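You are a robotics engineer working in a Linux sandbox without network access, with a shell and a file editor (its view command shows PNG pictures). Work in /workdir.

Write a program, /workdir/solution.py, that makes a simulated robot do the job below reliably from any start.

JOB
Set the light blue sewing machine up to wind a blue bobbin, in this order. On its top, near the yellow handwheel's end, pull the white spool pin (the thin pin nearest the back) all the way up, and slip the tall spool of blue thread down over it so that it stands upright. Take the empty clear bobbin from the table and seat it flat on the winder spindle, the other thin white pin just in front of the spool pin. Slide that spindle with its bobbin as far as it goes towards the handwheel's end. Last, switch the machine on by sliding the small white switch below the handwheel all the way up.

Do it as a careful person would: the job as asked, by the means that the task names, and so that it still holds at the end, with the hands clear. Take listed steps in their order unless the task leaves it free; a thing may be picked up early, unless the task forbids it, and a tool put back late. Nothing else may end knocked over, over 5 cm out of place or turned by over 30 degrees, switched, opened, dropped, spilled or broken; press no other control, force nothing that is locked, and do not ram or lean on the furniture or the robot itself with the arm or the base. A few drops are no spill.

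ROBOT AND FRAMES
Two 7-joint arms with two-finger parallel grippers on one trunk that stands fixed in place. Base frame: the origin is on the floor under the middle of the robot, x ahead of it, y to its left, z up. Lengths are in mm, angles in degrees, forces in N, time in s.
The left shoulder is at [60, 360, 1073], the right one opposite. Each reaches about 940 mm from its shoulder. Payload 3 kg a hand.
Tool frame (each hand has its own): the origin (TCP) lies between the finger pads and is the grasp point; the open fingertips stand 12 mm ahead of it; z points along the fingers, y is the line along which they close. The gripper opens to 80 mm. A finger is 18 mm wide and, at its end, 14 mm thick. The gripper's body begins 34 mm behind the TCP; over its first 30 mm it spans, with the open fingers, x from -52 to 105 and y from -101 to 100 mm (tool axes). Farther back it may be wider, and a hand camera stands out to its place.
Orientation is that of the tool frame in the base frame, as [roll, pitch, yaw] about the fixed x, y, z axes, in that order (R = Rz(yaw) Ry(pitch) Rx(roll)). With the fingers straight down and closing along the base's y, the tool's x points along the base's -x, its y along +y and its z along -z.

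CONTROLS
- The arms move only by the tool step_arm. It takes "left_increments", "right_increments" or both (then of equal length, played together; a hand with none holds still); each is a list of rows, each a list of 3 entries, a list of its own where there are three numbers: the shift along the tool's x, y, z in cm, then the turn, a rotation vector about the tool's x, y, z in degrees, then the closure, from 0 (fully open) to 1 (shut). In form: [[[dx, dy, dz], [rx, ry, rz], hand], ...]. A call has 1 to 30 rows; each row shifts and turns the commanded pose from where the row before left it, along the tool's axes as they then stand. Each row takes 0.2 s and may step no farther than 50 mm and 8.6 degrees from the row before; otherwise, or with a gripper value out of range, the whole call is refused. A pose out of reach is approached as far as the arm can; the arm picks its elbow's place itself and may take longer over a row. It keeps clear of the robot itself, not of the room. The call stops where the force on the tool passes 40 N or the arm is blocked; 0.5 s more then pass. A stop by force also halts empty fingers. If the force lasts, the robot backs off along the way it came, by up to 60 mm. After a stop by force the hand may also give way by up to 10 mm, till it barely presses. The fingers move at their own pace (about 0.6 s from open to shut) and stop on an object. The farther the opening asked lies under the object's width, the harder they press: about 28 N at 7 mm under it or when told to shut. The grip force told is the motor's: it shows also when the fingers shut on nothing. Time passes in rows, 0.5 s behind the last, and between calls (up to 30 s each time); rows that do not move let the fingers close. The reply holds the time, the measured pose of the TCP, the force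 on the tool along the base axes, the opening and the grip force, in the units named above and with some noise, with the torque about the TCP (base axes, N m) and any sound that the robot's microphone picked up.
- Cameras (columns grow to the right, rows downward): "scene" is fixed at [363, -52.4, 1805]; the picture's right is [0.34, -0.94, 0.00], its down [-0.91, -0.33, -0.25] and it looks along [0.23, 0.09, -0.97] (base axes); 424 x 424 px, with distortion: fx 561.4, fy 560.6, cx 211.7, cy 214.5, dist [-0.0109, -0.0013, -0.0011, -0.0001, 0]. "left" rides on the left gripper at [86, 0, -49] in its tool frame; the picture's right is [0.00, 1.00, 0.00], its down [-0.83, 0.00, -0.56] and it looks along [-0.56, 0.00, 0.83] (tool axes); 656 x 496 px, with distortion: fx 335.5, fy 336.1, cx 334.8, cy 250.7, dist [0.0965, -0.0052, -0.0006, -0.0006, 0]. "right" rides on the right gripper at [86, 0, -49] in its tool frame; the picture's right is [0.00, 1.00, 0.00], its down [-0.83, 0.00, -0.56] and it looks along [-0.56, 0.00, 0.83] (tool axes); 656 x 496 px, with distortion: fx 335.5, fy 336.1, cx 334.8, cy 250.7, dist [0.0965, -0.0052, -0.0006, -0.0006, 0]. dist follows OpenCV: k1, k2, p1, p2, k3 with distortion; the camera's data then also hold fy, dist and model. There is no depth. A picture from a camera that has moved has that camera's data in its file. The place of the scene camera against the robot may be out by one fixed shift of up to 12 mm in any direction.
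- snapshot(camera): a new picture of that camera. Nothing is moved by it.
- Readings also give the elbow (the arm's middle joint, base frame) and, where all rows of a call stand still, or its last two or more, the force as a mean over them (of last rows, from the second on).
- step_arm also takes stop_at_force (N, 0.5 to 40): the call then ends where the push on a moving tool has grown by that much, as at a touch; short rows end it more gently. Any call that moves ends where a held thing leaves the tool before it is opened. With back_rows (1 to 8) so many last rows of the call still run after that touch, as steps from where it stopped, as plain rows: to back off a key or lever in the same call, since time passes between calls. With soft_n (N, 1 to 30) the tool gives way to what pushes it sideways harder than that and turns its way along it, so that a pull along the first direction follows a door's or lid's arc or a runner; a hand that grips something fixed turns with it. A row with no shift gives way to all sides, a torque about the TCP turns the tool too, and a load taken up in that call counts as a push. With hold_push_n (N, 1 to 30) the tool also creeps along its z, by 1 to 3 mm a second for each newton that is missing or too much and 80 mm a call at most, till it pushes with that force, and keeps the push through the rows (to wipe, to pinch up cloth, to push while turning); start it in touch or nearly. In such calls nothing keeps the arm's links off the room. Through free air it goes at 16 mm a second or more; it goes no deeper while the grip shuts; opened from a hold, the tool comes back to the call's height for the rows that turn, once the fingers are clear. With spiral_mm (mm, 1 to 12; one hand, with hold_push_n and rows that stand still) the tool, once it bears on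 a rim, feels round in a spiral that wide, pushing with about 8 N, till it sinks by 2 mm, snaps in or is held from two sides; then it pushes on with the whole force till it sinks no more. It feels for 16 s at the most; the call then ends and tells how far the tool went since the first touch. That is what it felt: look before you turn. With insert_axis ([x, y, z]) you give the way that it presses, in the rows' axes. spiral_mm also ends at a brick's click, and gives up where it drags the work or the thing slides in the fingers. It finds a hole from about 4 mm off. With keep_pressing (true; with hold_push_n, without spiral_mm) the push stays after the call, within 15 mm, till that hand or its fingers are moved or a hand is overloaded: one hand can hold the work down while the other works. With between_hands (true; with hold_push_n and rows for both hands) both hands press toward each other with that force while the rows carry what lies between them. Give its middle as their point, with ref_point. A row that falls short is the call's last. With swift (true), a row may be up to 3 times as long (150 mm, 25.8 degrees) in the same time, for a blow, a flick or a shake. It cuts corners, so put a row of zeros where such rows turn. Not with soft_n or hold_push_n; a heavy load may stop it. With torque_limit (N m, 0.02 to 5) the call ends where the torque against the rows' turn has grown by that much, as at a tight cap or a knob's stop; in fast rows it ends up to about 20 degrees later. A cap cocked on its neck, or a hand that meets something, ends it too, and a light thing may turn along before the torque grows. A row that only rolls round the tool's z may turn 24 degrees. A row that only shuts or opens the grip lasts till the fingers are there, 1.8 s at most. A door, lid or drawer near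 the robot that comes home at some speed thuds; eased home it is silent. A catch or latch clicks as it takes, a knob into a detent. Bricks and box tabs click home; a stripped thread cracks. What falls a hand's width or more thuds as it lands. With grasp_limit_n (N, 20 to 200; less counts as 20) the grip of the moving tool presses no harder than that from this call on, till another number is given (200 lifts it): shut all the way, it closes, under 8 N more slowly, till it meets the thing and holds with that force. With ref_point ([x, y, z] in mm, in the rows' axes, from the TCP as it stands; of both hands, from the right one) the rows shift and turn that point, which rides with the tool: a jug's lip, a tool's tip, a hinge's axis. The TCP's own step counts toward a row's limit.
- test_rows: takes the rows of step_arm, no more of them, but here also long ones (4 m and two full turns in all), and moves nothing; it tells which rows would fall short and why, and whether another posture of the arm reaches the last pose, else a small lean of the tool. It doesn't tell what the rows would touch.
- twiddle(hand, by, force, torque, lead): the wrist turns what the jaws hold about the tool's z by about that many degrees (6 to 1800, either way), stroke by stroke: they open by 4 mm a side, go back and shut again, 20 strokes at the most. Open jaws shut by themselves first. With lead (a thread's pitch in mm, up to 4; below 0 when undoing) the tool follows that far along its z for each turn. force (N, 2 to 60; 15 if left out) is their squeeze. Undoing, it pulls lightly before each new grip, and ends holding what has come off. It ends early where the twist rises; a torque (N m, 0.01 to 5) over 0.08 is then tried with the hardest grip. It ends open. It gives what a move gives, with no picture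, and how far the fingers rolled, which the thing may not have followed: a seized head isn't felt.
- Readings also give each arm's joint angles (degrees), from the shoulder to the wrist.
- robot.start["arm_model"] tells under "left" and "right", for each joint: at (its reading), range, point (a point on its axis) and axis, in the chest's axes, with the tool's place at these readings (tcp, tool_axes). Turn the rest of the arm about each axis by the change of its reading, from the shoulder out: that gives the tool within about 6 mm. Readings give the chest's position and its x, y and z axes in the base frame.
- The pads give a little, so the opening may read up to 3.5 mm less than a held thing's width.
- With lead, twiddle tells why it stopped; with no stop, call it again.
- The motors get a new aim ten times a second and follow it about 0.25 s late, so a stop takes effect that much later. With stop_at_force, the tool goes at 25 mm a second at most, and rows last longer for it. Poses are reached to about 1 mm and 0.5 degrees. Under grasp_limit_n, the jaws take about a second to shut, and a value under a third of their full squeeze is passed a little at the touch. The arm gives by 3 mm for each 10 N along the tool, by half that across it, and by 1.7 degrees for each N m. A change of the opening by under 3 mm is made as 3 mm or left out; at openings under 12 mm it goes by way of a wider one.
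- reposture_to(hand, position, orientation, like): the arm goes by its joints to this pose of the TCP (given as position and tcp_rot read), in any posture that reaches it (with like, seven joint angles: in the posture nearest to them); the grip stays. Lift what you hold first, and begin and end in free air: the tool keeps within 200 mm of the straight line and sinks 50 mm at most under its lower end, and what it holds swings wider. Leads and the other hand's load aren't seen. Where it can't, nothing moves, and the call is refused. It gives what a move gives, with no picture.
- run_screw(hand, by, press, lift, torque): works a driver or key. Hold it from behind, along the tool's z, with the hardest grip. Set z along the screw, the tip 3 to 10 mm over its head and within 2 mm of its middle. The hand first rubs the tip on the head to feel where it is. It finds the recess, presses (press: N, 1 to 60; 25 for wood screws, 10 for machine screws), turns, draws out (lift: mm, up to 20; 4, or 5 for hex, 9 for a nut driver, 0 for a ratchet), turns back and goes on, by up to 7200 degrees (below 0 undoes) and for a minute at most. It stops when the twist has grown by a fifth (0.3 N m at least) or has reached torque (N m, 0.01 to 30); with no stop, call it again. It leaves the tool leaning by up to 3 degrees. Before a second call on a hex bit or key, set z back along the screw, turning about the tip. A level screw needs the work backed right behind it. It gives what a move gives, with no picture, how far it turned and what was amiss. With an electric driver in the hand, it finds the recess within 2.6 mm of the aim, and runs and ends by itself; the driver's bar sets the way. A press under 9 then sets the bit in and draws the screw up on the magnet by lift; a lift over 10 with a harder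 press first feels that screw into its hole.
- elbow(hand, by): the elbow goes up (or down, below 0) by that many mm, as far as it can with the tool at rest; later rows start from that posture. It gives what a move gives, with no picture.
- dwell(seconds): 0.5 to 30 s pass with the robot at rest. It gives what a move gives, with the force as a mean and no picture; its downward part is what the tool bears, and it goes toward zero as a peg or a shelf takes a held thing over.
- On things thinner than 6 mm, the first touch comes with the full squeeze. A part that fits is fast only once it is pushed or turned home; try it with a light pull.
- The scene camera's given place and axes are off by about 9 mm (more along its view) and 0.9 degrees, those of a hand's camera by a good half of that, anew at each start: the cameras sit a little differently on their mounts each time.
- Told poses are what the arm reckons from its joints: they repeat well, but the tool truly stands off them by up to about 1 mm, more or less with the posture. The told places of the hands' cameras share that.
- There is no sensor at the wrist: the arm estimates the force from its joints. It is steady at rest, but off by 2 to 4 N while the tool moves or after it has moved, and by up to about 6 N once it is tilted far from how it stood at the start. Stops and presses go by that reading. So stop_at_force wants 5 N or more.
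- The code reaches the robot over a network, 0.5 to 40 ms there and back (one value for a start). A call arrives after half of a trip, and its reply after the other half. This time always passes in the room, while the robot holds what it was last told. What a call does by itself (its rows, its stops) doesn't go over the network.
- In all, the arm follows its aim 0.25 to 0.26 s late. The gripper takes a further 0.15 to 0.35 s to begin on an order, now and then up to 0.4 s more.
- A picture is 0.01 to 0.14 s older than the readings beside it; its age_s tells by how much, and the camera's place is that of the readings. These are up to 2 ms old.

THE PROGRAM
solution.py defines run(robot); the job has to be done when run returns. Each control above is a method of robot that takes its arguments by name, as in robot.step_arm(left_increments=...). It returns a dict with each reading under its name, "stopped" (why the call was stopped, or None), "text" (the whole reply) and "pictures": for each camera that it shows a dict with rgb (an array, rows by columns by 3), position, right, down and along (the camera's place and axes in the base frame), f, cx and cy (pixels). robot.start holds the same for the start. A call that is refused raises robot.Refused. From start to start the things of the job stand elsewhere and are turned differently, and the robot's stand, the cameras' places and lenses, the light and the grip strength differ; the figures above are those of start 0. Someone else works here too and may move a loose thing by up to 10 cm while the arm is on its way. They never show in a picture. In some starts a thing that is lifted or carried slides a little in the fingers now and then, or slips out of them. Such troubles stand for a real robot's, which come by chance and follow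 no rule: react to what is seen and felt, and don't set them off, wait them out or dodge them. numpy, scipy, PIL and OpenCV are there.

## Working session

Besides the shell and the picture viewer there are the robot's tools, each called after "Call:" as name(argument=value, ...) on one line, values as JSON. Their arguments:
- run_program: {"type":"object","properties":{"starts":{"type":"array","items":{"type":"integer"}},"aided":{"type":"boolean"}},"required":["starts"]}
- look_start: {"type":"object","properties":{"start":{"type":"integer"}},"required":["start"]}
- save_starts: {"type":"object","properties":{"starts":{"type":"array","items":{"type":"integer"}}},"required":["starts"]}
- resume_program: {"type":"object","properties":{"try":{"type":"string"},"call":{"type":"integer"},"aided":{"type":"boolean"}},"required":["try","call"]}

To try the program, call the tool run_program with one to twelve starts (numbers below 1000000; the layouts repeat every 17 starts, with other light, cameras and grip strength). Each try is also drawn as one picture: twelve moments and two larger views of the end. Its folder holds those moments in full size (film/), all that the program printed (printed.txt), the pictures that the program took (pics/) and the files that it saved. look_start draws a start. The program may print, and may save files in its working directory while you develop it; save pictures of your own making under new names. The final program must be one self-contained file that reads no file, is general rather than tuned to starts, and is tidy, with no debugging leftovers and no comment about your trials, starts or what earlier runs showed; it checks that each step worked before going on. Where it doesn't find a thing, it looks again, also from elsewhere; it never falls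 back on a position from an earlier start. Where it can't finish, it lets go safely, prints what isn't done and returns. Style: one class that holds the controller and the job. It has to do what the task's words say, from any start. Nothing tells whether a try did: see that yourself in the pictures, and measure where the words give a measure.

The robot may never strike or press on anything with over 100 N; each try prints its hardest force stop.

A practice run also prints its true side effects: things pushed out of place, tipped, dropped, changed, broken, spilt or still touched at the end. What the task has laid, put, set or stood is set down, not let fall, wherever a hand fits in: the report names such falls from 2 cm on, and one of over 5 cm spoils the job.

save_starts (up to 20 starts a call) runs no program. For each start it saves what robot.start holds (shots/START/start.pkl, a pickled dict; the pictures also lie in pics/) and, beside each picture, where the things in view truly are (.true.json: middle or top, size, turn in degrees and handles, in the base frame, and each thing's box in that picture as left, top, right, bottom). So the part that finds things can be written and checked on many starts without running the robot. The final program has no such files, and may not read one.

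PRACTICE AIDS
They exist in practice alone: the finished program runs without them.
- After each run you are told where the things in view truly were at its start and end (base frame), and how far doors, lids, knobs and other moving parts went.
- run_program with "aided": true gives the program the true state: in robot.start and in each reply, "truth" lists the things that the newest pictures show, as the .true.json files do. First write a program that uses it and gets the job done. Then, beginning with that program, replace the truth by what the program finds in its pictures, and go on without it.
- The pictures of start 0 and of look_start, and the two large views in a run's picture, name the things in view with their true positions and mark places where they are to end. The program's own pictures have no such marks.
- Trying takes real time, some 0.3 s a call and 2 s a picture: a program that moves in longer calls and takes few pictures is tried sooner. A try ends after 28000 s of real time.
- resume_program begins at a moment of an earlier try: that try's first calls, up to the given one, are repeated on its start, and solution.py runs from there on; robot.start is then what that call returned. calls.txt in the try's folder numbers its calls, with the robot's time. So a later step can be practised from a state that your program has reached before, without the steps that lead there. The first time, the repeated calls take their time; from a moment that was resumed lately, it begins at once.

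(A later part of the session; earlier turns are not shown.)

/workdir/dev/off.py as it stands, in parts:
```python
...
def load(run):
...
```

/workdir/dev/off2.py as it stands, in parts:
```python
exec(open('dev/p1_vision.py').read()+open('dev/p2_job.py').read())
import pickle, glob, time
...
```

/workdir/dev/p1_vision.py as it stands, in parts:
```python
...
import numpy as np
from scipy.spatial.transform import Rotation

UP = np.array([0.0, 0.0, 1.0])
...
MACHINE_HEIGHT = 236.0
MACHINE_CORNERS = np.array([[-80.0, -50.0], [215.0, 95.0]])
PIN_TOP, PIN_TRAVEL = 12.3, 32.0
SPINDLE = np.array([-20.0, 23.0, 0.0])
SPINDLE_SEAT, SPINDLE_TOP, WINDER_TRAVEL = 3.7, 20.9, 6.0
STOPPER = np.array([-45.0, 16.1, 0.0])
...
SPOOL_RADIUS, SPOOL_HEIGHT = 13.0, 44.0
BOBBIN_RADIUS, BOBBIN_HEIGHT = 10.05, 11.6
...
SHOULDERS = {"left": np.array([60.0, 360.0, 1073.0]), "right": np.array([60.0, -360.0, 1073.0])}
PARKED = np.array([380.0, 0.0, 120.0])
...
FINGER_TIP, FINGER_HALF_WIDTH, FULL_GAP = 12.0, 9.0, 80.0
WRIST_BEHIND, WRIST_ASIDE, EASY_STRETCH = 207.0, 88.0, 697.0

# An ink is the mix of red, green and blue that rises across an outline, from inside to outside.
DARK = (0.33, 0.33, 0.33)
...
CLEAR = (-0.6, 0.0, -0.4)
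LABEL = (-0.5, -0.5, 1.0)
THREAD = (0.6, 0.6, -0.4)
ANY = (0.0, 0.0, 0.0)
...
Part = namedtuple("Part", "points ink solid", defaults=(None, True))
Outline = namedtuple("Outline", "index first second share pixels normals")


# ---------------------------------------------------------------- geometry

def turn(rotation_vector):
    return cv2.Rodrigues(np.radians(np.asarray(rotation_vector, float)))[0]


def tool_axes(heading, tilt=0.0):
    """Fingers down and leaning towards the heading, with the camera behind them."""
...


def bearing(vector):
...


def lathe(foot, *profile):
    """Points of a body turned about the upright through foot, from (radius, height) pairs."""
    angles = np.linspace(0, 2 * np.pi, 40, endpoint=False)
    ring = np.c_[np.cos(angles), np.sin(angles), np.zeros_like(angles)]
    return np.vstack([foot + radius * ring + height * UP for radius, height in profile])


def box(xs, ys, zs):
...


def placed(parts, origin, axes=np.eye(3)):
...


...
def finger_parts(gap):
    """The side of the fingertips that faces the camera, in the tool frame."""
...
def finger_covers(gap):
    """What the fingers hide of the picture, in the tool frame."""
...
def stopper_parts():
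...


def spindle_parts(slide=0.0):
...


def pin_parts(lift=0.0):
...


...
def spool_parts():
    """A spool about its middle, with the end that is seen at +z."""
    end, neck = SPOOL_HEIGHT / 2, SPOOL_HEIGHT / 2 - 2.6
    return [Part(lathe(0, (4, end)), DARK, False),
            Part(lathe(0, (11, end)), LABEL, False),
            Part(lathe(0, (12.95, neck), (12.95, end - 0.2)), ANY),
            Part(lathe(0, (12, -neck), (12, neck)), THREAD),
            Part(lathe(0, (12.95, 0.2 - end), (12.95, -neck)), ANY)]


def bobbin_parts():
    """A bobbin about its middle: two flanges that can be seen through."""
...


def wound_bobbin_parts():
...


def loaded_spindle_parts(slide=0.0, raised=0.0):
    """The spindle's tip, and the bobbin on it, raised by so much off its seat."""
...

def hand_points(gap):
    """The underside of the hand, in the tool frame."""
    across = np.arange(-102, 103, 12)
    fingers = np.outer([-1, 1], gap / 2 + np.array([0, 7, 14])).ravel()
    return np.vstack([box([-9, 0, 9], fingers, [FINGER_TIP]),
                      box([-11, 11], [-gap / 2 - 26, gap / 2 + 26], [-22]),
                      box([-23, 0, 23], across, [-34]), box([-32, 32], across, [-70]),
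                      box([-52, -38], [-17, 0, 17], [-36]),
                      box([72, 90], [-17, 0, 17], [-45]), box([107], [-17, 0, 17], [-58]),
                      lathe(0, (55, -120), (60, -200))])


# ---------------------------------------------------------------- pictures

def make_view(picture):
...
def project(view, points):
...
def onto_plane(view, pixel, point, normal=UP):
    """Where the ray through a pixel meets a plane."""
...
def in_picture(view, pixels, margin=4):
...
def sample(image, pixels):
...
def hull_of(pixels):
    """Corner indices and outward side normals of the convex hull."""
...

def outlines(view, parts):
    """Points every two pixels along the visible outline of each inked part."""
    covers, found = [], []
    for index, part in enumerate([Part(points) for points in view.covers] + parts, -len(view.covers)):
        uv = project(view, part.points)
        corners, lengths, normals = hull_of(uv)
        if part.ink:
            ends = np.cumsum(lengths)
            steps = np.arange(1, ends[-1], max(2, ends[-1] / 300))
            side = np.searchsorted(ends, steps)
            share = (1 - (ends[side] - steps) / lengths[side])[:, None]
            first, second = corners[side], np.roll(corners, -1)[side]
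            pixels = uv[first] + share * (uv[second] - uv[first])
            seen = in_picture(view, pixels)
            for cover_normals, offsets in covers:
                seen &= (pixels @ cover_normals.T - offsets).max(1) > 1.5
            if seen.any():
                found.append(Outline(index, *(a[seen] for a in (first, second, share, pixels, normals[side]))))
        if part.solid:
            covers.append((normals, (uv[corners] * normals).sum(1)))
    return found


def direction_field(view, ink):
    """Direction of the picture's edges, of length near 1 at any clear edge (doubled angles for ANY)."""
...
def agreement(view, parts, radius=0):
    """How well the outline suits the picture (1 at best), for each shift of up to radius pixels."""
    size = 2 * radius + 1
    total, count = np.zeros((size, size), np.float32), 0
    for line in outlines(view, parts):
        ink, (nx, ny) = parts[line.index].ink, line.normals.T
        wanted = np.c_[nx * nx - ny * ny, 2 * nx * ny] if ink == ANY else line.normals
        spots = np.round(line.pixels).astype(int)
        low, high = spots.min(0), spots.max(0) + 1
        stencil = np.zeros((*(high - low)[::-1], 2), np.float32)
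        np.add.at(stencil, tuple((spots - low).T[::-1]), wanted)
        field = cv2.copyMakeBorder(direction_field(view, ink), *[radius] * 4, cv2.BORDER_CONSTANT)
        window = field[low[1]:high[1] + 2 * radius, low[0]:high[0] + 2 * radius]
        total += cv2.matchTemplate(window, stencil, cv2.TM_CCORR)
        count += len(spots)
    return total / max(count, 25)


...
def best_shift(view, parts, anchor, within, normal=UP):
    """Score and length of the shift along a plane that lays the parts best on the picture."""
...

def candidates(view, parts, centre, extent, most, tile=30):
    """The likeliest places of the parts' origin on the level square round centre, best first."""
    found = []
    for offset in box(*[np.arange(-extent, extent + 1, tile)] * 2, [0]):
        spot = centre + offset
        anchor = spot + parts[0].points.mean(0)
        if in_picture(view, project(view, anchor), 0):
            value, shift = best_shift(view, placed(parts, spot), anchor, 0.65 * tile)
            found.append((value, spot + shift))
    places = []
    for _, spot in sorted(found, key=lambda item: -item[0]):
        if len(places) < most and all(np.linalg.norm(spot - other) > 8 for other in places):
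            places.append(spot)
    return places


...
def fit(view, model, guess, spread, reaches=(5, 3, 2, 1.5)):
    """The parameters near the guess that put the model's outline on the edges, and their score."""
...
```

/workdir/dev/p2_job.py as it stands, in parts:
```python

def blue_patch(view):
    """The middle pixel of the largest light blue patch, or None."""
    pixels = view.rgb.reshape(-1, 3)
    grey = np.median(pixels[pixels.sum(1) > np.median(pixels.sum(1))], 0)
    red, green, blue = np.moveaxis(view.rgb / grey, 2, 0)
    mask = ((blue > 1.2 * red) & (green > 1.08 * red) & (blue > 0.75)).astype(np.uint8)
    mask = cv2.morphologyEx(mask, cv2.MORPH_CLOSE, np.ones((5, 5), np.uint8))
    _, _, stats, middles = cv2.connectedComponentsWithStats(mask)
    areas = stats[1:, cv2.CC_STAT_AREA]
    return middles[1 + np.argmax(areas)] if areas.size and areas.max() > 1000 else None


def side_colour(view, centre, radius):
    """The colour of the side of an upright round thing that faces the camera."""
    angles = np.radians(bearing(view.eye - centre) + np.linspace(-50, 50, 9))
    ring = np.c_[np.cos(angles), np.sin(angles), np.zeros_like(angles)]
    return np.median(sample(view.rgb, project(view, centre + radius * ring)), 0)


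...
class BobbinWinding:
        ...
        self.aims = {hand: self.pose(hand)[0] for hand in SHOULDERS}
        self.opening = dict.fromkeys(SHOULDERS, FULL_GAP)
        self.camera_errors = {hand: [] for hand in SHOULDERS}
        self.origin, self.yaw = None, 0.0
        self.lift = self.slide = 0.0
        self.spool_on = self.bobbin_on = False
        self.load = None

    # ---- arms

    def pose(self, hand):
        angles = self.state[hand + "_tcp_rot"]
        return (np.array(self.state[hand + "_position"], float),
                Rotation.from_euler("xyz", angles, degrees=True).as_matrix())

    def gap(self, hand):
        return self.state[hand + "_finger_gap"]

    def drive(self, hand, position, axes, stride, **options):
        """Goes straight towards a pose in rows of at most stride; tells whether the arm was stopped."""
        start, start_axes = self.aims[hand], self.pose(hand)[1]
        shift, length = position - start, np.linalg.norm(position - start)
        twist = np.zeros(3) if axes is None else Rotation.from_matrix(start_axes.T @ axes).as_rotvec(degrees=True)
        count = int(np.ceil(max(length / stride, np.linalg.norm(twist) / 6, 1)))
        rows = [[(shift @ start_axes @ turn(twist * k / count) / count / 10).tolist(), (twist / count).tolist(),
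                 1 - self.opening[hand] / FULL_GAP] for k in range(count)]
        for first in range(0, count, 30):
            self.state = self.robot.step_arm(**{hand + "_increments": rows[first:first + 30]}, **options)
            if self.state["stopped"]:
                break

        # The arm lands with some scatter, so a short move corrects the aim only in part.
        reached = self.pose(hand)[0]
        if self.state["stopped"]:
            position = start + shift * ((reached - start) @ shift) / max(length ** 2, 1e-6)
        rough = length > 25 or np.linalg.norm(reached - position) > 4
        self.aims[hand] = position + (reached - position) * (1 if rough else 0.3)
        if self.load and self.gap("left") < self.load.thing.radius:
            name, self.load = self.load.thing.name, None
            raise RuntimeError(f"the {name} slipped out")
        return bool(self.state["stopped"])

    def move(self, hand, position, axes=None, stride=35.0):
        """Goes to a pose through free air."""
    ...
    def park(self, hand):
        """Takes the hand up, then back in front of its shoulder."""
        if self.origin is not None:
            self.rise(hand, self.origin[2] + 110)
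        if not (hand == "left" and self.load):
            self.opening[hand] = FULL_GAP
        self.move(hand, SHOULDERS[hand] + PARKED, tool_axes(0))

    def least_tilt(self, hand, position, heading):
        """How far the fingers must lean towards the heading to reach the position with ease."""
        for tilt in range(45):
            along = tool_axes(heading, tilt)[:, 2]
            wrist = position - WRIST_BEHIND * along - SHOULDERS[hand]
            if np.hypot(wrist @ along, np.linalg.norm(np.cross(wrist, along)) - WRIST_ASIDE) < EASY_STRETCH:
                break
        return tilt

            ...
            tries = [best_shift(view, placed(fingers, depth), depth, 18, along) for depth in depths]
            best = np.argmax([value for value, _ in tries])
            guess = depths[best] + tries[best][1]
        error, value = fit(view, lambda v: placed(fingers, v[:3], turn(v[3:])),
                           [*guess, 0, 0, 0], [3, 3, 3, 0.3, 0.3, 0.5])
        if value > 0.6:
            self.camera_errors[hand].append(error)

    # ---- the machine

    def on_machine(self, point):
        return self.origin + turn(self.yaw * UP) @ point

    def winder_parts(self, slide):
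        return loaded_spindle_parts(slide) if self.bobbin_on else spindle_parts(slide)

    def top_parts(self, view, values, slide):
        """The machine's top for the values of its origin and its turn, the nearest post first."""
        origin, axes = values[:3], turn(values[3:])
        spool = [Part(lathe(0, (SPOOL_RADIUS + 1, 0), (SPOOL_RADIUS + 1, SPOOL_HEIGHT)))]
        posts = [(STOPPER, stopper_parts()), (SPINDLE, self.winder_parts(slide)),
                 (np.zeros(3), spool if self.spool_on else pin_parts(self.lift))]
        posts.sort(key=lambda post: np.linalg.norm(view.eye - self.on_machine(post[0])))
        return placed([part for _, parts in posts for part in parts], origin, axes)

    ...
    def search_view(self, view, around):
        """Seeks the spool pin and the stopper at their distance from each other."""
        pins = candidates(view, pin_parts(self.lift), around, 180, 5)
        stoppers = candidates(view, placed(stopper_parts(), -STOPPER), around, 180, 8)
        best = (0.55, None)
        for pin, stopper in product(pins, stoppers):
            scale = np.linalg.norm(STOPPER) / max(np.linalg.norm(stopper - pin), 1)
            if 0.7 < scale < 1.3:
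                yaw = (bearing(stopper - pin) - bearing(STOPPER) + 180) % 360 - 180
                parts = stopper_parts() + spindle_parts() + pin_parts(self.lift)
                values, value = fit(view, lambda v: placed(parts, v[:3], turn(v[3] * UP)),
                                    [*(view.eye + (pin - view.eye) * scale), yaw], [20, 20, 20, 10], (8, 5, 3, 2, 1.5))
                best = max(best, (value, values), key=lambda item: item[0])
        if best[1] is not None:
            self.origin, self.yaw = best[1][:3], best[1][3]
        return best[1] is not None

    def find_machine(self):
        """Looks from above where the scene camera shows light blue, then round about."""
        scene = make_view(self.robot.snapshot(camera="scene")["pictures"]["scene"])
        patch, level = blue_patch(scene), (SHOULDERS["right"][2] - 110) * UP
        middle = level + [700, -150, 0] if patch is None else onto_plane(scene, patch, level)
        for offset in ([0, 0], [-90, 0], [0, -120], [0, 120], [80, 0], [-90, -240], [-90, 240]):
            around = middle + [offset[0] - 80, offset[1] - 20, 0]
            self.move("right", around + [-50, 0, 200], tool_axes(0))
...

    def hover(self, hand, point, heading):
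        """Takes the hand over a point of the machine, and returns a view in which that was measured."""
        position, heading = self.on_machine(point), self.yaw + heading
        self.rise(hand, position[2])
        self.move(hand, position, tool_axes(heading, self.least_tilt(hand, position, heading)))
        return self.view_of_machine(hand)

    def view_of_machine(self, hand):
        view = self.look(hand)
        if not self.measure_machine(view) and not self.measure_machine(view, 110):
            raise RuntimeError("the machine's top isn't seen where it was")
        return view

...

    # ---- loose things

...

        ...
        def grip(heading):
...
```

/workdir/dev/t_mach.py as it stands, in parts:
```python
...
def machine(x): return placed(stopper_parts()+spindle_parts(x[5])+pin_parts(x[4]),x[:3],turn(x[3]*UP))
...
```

View /workdir/dev/a.png

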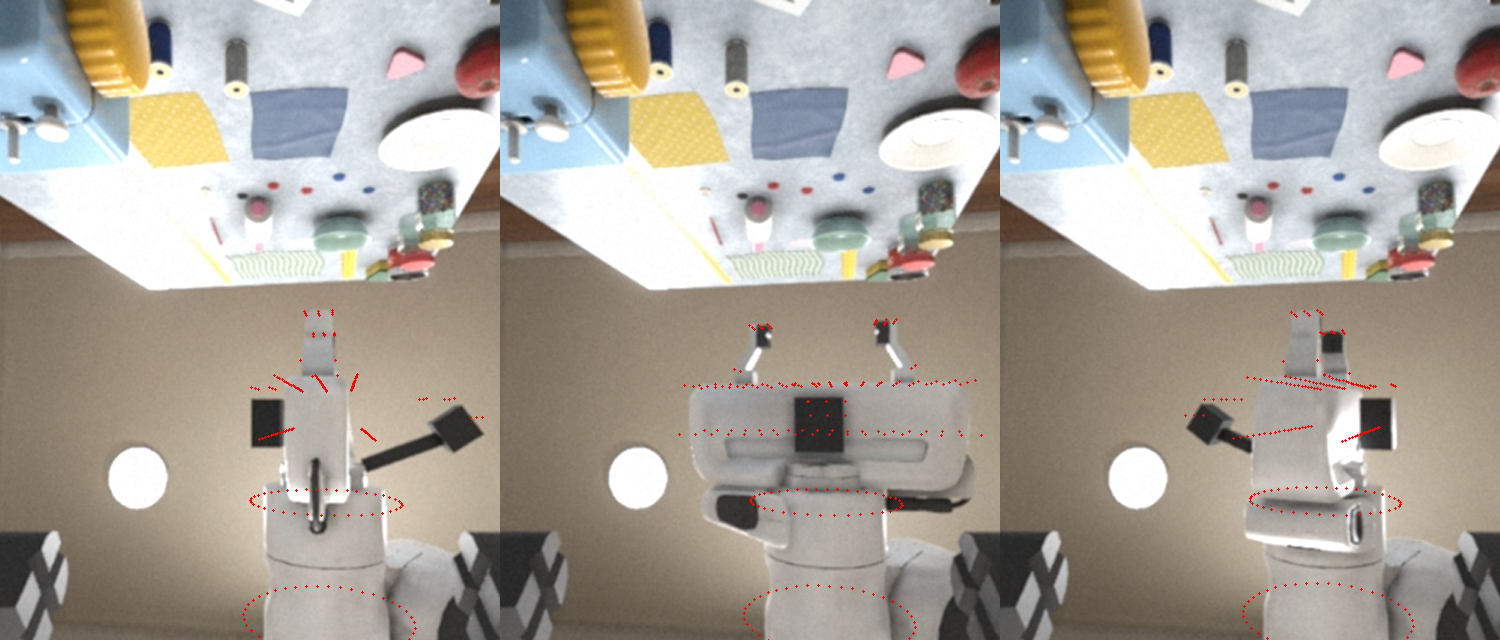

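```bash
cd /workdir; cp dev/p1_vision.py dev/p1_old.py; cp dev/p2_job.py dev/p2_old.py; python3 - <<'EOF'
p=open('dev/p1_vision.py').read()
def rep(a,b):
    global p
    assert p.count(a)==1,(a,p.count(a)); p=p.replace(a,b)
rep('''from scipy.spatial.transform import Rotation
''','''from scipy.spatial import cKDTree
from scipy.spatial.transform import Rotation
''')
rep('''MACHINE_CORNERS = np.array([[-80.0, -50.0], [215.0, 95.0]])
''','''MACHINE_BOXES = np.array([[[-59, -26, -300], [214, 86, 46]], [[-85, -12, -300], [-59, 72, 0]]], float)
''')
rep('''WRIST_BEHIND, WRIST_ASIDE, EASY_STRETCH = 207.0, 88.0, 697.0
''','''WRIST_BEHIND, WRIST_ASIDE, EASY_STRETCH = 207.0, 88.0, 697.0
TILT_BACK, TILT_AHEAD = -45, 30  # Beyond these tilts the hand's body or its camera meets the table.
''')
rep('''LABEL = (-0.5, -0.5, 1.0)
''','')
rep('''            Part(lathe(0, (11, end)), LABEL, False),
''','')
rep('''Outline = namedtuple("Outline", "index first second share pixels normals")
''','''Outline = namedtuple("Outline", "index first second share pixels normals")
# A loose round thing as seen: top is the direction of its axis, UP where it stands.
Sighting = namedtuple("Sighting", "kind centre top score", defaults=(UP, 0.0))
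# How the hand takes a thing: back is how far it stays behind the thing's middle, width what the fingers span.
Grip = namedtuple("Grip", "heading tilt back width")
''')
rep('''def lathe(foot''','''def level(heading):
    return turn(heading * UP)[:, 0]


def lathe(foot''')
a=p.index('def hand_points(gap)'); b=p.index('# ---------------------------------------------------------------- pictures')
p=p[:a]+'''def hand_points(gap):
    """The underside of the hand with its camera and wrist, in the tool frame."""
    across, middle = np.arange(-102, 103, 12), np.arange(-18, 19, 9)
    fingers = np.outer([-1, 1], gap / 2 + np.array([0, 7, 14])).ravel()
    return np.vstack([box([-9, 0, 9], fingers, [-6, FINGER_TIP]),
                      box([-11, 11], [-gap / 2 - 24, gap / 2 + 24], [-22]),
                      box([-20, 0, 20], across, [-34]), box([-30, 30], across, [-70]),
                      box([-52, -38], middle, [-44]), box([-52], middle, [-74]),
                      box([76], middle, [-60]), box([97], middle, [-48]), box([110], middle, [-68]),
                      lathe(0, (55, -120), (60, -200))])


'''+p[b:]
rep('''def outlines(view, parts):
    """Points every two pixels along the visible outline of each inked part."""
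    covers, found = [], []
    for index, part in enumerate([Part(points) for points in view.covers] + parts, -len(view.covers)):
        uv = project(view, part.points)
''','''def cover_of(view, points):
    """The sides of the convex patch that the points hide in the picture, as normals and offsets."""
    uv = project(view, points)
    corners, _, normals = hull_of(uv)
    return normals, (uv[corners] * normals).sum(1)


def uncovered(view, pixels, covers, margin):
    seen = in_picture(view, pixels)
    for normals, offsets in covers:
        seen &= (pixels @ normals.T - offsets).max(1) > margin
    return seen


def outlines(view, parts):
    """Points every two pixels along the visible outline of each inked part."""
    covers, found = list(view.covers), []
    for index, part in enumerate(parts):
        uv = project(view, part.points)
''')
rep('''            seen = in_picture(view, pixels)
            for cover_normals, offsets in covers:
                seen &= (pixels @ cover_normals.T - offsets).max(1) > 1.5
            if seen''','''            seen = uncovered(view, pixels, covers, 1.5)
            if seen''')
rep('''def candidates(view, parts, centre, extent, most, tile=30):
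    """The likeliest places of the parts' origin on the level square round centre, best first."""
    found = []
    for offset in box(*[np.arange(-extent, extent + 1, tile)] * 2, [0]):
        spot = centre + offset
        anchor = spot + parts[0].points.mean(0)
        if in_picture(view, project(view, anchor), 0):
            value, shift = best_shift(view, placed(parts, spot), anchor, 0.65 * tile)
            found.append((value, spot + shift))
''','''def square(centre, extent, step):
    return centre + box(*[np.arange(-extent, extent + 1, step)] * 2, [0])


def candidates(view, parts_at, centre, extent, most, tile=30):
    """The likeliest spots for a model on the level square round centre, best first."""
    found, spots = [], square(centre, extent, tile)
    for spot in spots[in_picture(view, project(view, spots), 0)]:
        parts = parts_at(spot)
        value, shift = best_shift(view, parts, parts[0].points.mean(0), 0.65 * tile)
        found.append((value, spot + shift))
''')
rep('''        field = cv2.copyMakeBorder(direction_field(view, ink), *[radius] * 4, cv2.BORDER_CONSTANT)
        window = field[low[1]:high[1] + 2 * radius, low[0]:high[0] + 2 * radius]
''','''        window = cv2.warpAffine(direction_field(view, ink), np.c_[np.eye(2), radius - low],
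                                (high - low + 2 * radius).tolist(), flags=cv2.INTER_NEAREST)
''')
open('dev/p1_vision.py','w').write(p)

old=open('dev/p2_old.py').read()
def cut(a,b): return old[old.index(a):old.index(b)]
p=cut('\n\ndef blue_patch','def side_colour')+'''def has_edges(view, pixels):
    """Whether there is a sharper edge near each pixel than the table's own grain shows."""
    smooth = np.log(cv2.GaussianBlur(view.rgb, (0, 0), 1.0) + 20)
    gx, gy = (cv2.Sobel(smooth, cv2.CV_32F, *order, scale=1 / 8) for order in ((1, 0), (0, 1)))
    strength = cv2.dilate(np.hypot(gx, gy).max(2), np.ones((5, 5), np.uint8))
    return sample(strength, pixels)[:, 0] > 0.045


# ---------------------------------------------------------------- loose things

def is_lying(sighting):
    return abs(sighting.top[2]) < 0.5


def seen_axes(view, sighting):
    """The thing's axes, with z at the end and x at the side that face the camera."""
    sight = view.eye - sighting.centre
    end = np.copysign(1, sight @ sighting.top) * sighting.top
    across = np.cross(end, sight) / np.linalg.norm(np.cross(end, sight))
    return np.c_[np.cross(across, end), across, end]


def seen_parts(view, sighting):
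    return placed(sighting.kind.parts, sighting.centre, seen_axes(view, sighting))


def shows_end_and_side(view, sighting):
    sight = view.eye - sighting.centre
    return 0.35 < abs(sight @ sighting.top) / np.linalg.norm(sight) < 0.93


def ring_colour(view, sighting, radius, height, spread):
    """The colour on an arc round the thing's axis that spreads from the side facing the camera."""
    angles = np.radians(np.linspace(-spread, spread, 15))
    arc = np.c_[radius * np.cos(angles), radius * np.sin(angles), np.full_like(angles, height)]
    return np.median(sample(view.rgb, project(view, sighting.centre + arc @ seen_axes(view, sighting).T)), 0)


def has_blue_thread(view, sighting):
    red, green, blue = ring_colour(view, sighting, 12, -10, 50) / np.median(view.rgb, (0, 1))
    return blue > 1.4 * red and blue > 1.2 * green


def has_no_thread(view, sighting):
    around = ring_colour(view, sighting, 19, -BOBBIN_HEIGHT / 2, 180)
    return (ring_colour(view, sighting, 7.5, -2.8, 50) / around).min() > 0.7


def label_end(view, sighting):
    """The direction of the spool's end that bears the yellow label."""
    red, _, blue = ring_colour(view, sighting, 7.5, SPOOL_HEIGHT / 2, 180) / np.median(view.rgb, (0, 1))
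    return seen_axes(view, sighting)[:, 2] * (1 if blue < 0.7 * red else -1)


def locate(view, guess):
    """The thing as it is seen near the guess, on the same level."""
    parts = placed(seen_parts(view, guess), -guess.centre)
    _, shift = best_shift(view, placed(parts, guess.centre), guess.centre, 8)
    values, value = fit(view, lambda v: placed(parts, v[:3], turn(v[3] * UP)),
                        [*(guess.centre + shift), 0], [3, 3, 0.3, 10 if is_lying(guess) else 0.1])
    whole = in_picture(view, project(view, values[:3]), 20) and uncovered(
        view, project(view, values[None, :3]), view.covers, 5)[0]
    return Sighting(guess.kind, values[:3], turn(values[3] * UP) @ guess.top, value if whole else 0.0)


def seek(view, kind, middle, top, most):
    """The likeliest sightings of a kind of thing that rests on the table round middle with its axis along top."""
    centre = middle + (kind.height / 2 if top[2] else kind.radius) * UP
    spots = candidates(view, lambda spot: seen_parts(view, Sighting(kind, spot, top)), centre, 210, most)
    return [locate(view, Sighting(kind, spot, top)) for spot in spots]


def grip_pose(sighting, grip):
    """The hand's pose on a thing; on a low one the fingertips are just over the table."""
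    kind, tilt = sighting.kind, np.radians(grip.tilt)
    tips = FINGER_TIP * np.cos(tilt) + FINGER_HALF_WIDTH * abs(np.sin(tilt)) + 1
    height = tips - kind.radius if is_lying(sighting) else max(tips, kind.grip_height) - kind.height / 2
    return sighting.centre + height * UP - grip.back * level(grip.heading), tool_axes(grip.heading, grip.tilt)


def righting_grips(sighting):
    """The grips on a lying thing from which the hand's whole range of tilt stands it up."""
    width = 2 * sighting.kind.radius
    ends = [sighting.top] if sighting.kind is SPOOL else [sighting.top, -sighting.top]
    return [Grip(bearing(side * end), tilt, 0, width) for end in ends for side, tilt in ((1, TILT_BACK), (-1, TILT_AHEAD))]


def any_grips(sighting):
    """The grips that at least serve to carry a thing elsewhere."""
    kind = sighting.kind
    if is_lying(sighting):
        spans = [(bearing(turn(angle * UP) @ sighting.top), kind.height if angle % 180 else 2 * kind.radius)
                 for angle in (0, 90, 180, 270)]
    else:
        spans = [(heading, 2 * kind.radius) for heading in range(-170, 71, 10)]
    return [Grip(heading, tilt, back, width)
            for (heading, width), tilt, back in product(spans, range(TILT_BACK, TILT_AHEAD + 1, 15), (0, 4, 8))]


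# Each kind that is mounted has a post, a seat under it, and the hand's heading there.
SPOOL = SimpleNamespace(name="blue spool", parts=spool_parts(), radius=SPOOL_RADIUS, height=SPOOL_HEIGHT,
                        is_wanted=has_blue_thread, grip_height=28.0, heading=-35.0,
                        tip=(PIN_TOP + PIN_TRAVEL) * UP, seat=np.zeros(3))
BOBBIN = SimpleNamespace(name="empty bobbin", parts=bobbin_parts(), radius=BOBBIN_RADIUS, height=BOBBIN_HEIGHT,
                         is_wanted=has_no_thread, grip_height=13.0, heading=-20.0,
                         tip=SPINDLE + SPINDLE_TOP * UP, seat=SPINDLE + SPINDLE_SEAT * UP)
WOUND_BOBBIN = SimpleNamespace(name="wound bobbin", parts=wound_bobbin_parts(), radius=BOBBIN_RADIUS,
                               height=BOBBIN_HEIGHT)


# ---------------------------------------------------------------- the controller and the job

class BobbinWinding:
    """Drives both arms through the job. A step that goes wrong raises RuntimeError and is tried anew."""

    def __init__(self, robot):
        self.robot, self.state = robot, robot.start
        self.aims = {hand: self.pose(hand)[0] for hand in SHOULDERS}
        self.opening = dict.fromkeys(SHOULDERS, FULL_GAP)
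        self.camera_errors = {hand: [] for hand in SHOULDERS}
        self.origin, self.yaw = None, 0.0
        self.lift = self.slide = 0.0
        self.spool_on = self.bobbin_on = False
        self.others, self.clutter = [], None
        self.load, self.last_held = None, {}

'''+cut('    # ---- arms','    def drive(')+'''    def check_load(self):
        if self.load:
            kind = self.load.kind
            self.last_held[kind.name] = self.pose("left")[0]
            if self.gap("left") < self.load.grip.width - 6:
                self.load = None
                raise RuntimeError(f"the {kind.name} slipped out")

'''+cut('    def drive(','    def least_tilt').replace('''        if self.load and self.gap("left") < self.load.thing.radius:
            name, self.load = self.load.thing.name, None
            raise RuntimeError(f"the {name} slipped out")
''','''        self.check_load()
''').replace('''        if not (hand == "left" and self.load):
            self.opening[hand] = FULL_GAP
''','''        self.opening[hand] = FULL_GAP
''')+'''    def reaches(self, hand, position, axes):
        """Whether the arm takes this pose with ease."""
        wrist = position - WRIST_BEHIND * axes[:, 2] - SHOULDERS[hand]
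        stretch = np.hypot(wrist @ axes[:, 2], np.linalg.norm(np.cross(wrist, axes[:, 2])) - WRIST_ASIDE)
        return stretch < EASY_STRETCH and -171 < bearing(-axes[:, 0]) < min(bearing(wrist) + 105, 71)

    def least_tilt(self, hand, position, heading):
        """How far the fingers must lean towards the heading to reach the position."""
        return next((tilt for tilt in range(40) if self.reaches(hand, position, tool_axes(heading, tilt))), 40)

    # ---- cameras

    def snap(self, hand):
        """A picture from the hand's camera at rest, with the camera's place in the tool frame."""
        self.state = self.robot.dwell(seconds=0.5)
        self.check_load()
        view = make_view(self.robot.snapshot(camera=hand)["pictures"][hand])
        position, axes = self.pose(hand)
        view.eye, view.axes = (view.eye - position) @ axes, axes.T @ view.axes
        return view

    def calibrate(self, hand):
        """Finds the camera's error from the open fingers, seen against three backgrounds."""
        views = []
        for heading in (-30, 30, 0):
            self.move(hand, SHOULDERS[hand] + PARKED, tool_axes(heading))
            views.append(self.snap(hand))
        merged = SimpleNamespace(**vars(views[0]))
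        merged.fields = {ink: np.mean([direction_field(view, ink) for view in views], 0) for ink in (DARK, ANY)}
        fingers, along = finger_parts(self.gap(hand)), merged.axes[:, 2]
        tries = [(*best_shift(merged, placed(fingers, depth), depth, 18, along), depth)
                 for depth in np.outer(np.arange(-27, 28, 1.5), along)]
        _, shift, depth = max(tries, key=lambda item: item[0])
        for view in views:
            self.note_camera_error(hand, view, depth + shift)
        if not self.camera_errors[hand]:
            raise RuntimeError(f"the {hand} camera doesn't show its fingers")

    def note_camera_error(self, hand, view, guess):
        fingers = finger_parts(self.gap(hand))
        error, value = fit(view, lambda v: placed(fingers, v[:3], turn(v[3:])),
                           [*guess, 0, 0, 0], [3, 3, 3, 0.3, 0.3, 0.5])
        if value > 0.6:
            self.camera_errors[hand].append(error)

    def look(self, hand):
        """A view from the hand's camera in the base frame, with the camera's place corrected."""
        view = self.snap(hand)
        position, axes = self.pose(hand)
        if self.gap(hand) > FULL_GAP - 2:
            self.note_camera_error(hand, view, np.median(self.camera_errors[hand], 0)[:3])
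        error = np.median(self.camera_errors[hand], 0)
        undo = axes @ turn(error[3:]).T
        view.eye, view.axes = position + undo @ (view.eye - error[:3]), undo @ view.axes
        view.covers = [cover_of(view, position + cover @ axes.T) for cover in finger_covers(self.gap(hand))]
        return view

'''+cut('    # ---- the machine','    # ---- loose things').replace(
'''candidates(view, pin_parts(self.lift), around, 180, 5)''','''candidates(view, lambda spot: placed(pin_parts(self.lift), spot), around, 180, 5)''').replace(
'''candidates(view, placed(stopper_parts(), -STOPPER), around, 180, 8)''','''candidates(view, lambda spot: placed(stopper_parts(), spot - STOPPER), around, 180, 8)''').replace(
'''        patch, level = blue_patch(scene), (SHOULDERS["right"][2] - 110) * UP
        middle = level + [700, -150, 0] if patch is None else onto_plane(scene, patch, level)
''','''        patch, ahead = blue_patch(scene), SHOULDERS["right"] + [640, 200, -110]
        middle = ahead if patch is None else onto_plane(scene, patch, ahead)
''').replace('''        """Takes the hand over a point of the machine, and returns a view in which that was measured."""
''','''        """Takes the hand to a point over the machine."""
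''').replace('''        return self.view_of_machine(hand)
''','').replace('''    def view_of_machine(self, hand):
        view = self.look(hand)
        if not self''','''    def view_of_machine(self, hand):
        """A view in which the machine's place was measured."""
        view = self.look(hand)
        if not self''').replace('''    def winder_parts(self, slide):
        return loaded_spindle_parts(slide) if self.bobbin_on else spindle_parts(slide)

''','').replace('''        posts = [(STOPPER, stopper_parts()), (SPINDLE, self.winder_parts(slide)),
''','''        posts = [(STOPPER, stopper_parts()),
                 (SPINDLE, loaded_spindle_parts(slide) if self.bobbin_on else spindle_parts(slide)),
''')+'''    # ---- the table

    def on_table(self, x, y):
        return self.on_machine([x, y, -MACHINE_HEIGHT])

    def room(self, points):
        """How far each point is from the machine and from the round things on the table."""
        local = (points - self.origin) @ turn(self.yaw * UP)
        distances = [np.maximum(low - local, local - high).max(-1) for low, high in MACHINE_BOXES]
        for kind, centre, top, _ in self.others:
            aside = np.linalg.norm(np.cross(points - centre, top), axis=-1)
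            distances.append(np.maximum(aside - kind.radius, abs((points - centre) @ top) - kind.height / 2))
        return np.min(distances, 0)

    def in_sight(self, points, eye, margin=0.0):
        shares = np.linspace(0, 1, 25) ** 2
        return self.room(points + np.multiply.outer(shares, eye - points)).min(0) > margin

    def scan(self, middle, height, wanted):
        """Looks at the table round middle, notes what is there, and returns the sightings of the wanted kind."""
        self.opening["left"] = FULL_GAP
        self.cross(middle + [-0.25 * height, 0, height], 0, 0)
        view, found = self.look("left"), []
        for kind in (SPOOL, BOBBIN, WOUND_BOBBIN):
            seen = seek(view, kind, middle, UP, 8)
            if kind is wanted and kind.name in self.last_held:
                for heading in range(0, 180, 15):
                    seen += seek(view, kind, middle, level(heading), 1)
            for sighting in sorted(seen, key=lambda item: -item.score):
                if sighting.score > 0.4 and self.in_sight(sighting.centre, view.eye):
                    if kind is wanted and shows_end_and_side(view, sighting) and kind.is_wanted(view, sighting):
                        if kind is SPOOL and is_lying(sighting):
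                            sighting = sighting._replace(top=label_end(view, sighting))
                        found.append(sighting)
                    if sighting.score > 0.55 and kind is not BOBBIN:
                        self.others.append(sighting)
        return found

'''
open('dev/p2_new_head.py','w').write(p)
EOF
echo ok
```

```text
ok
```

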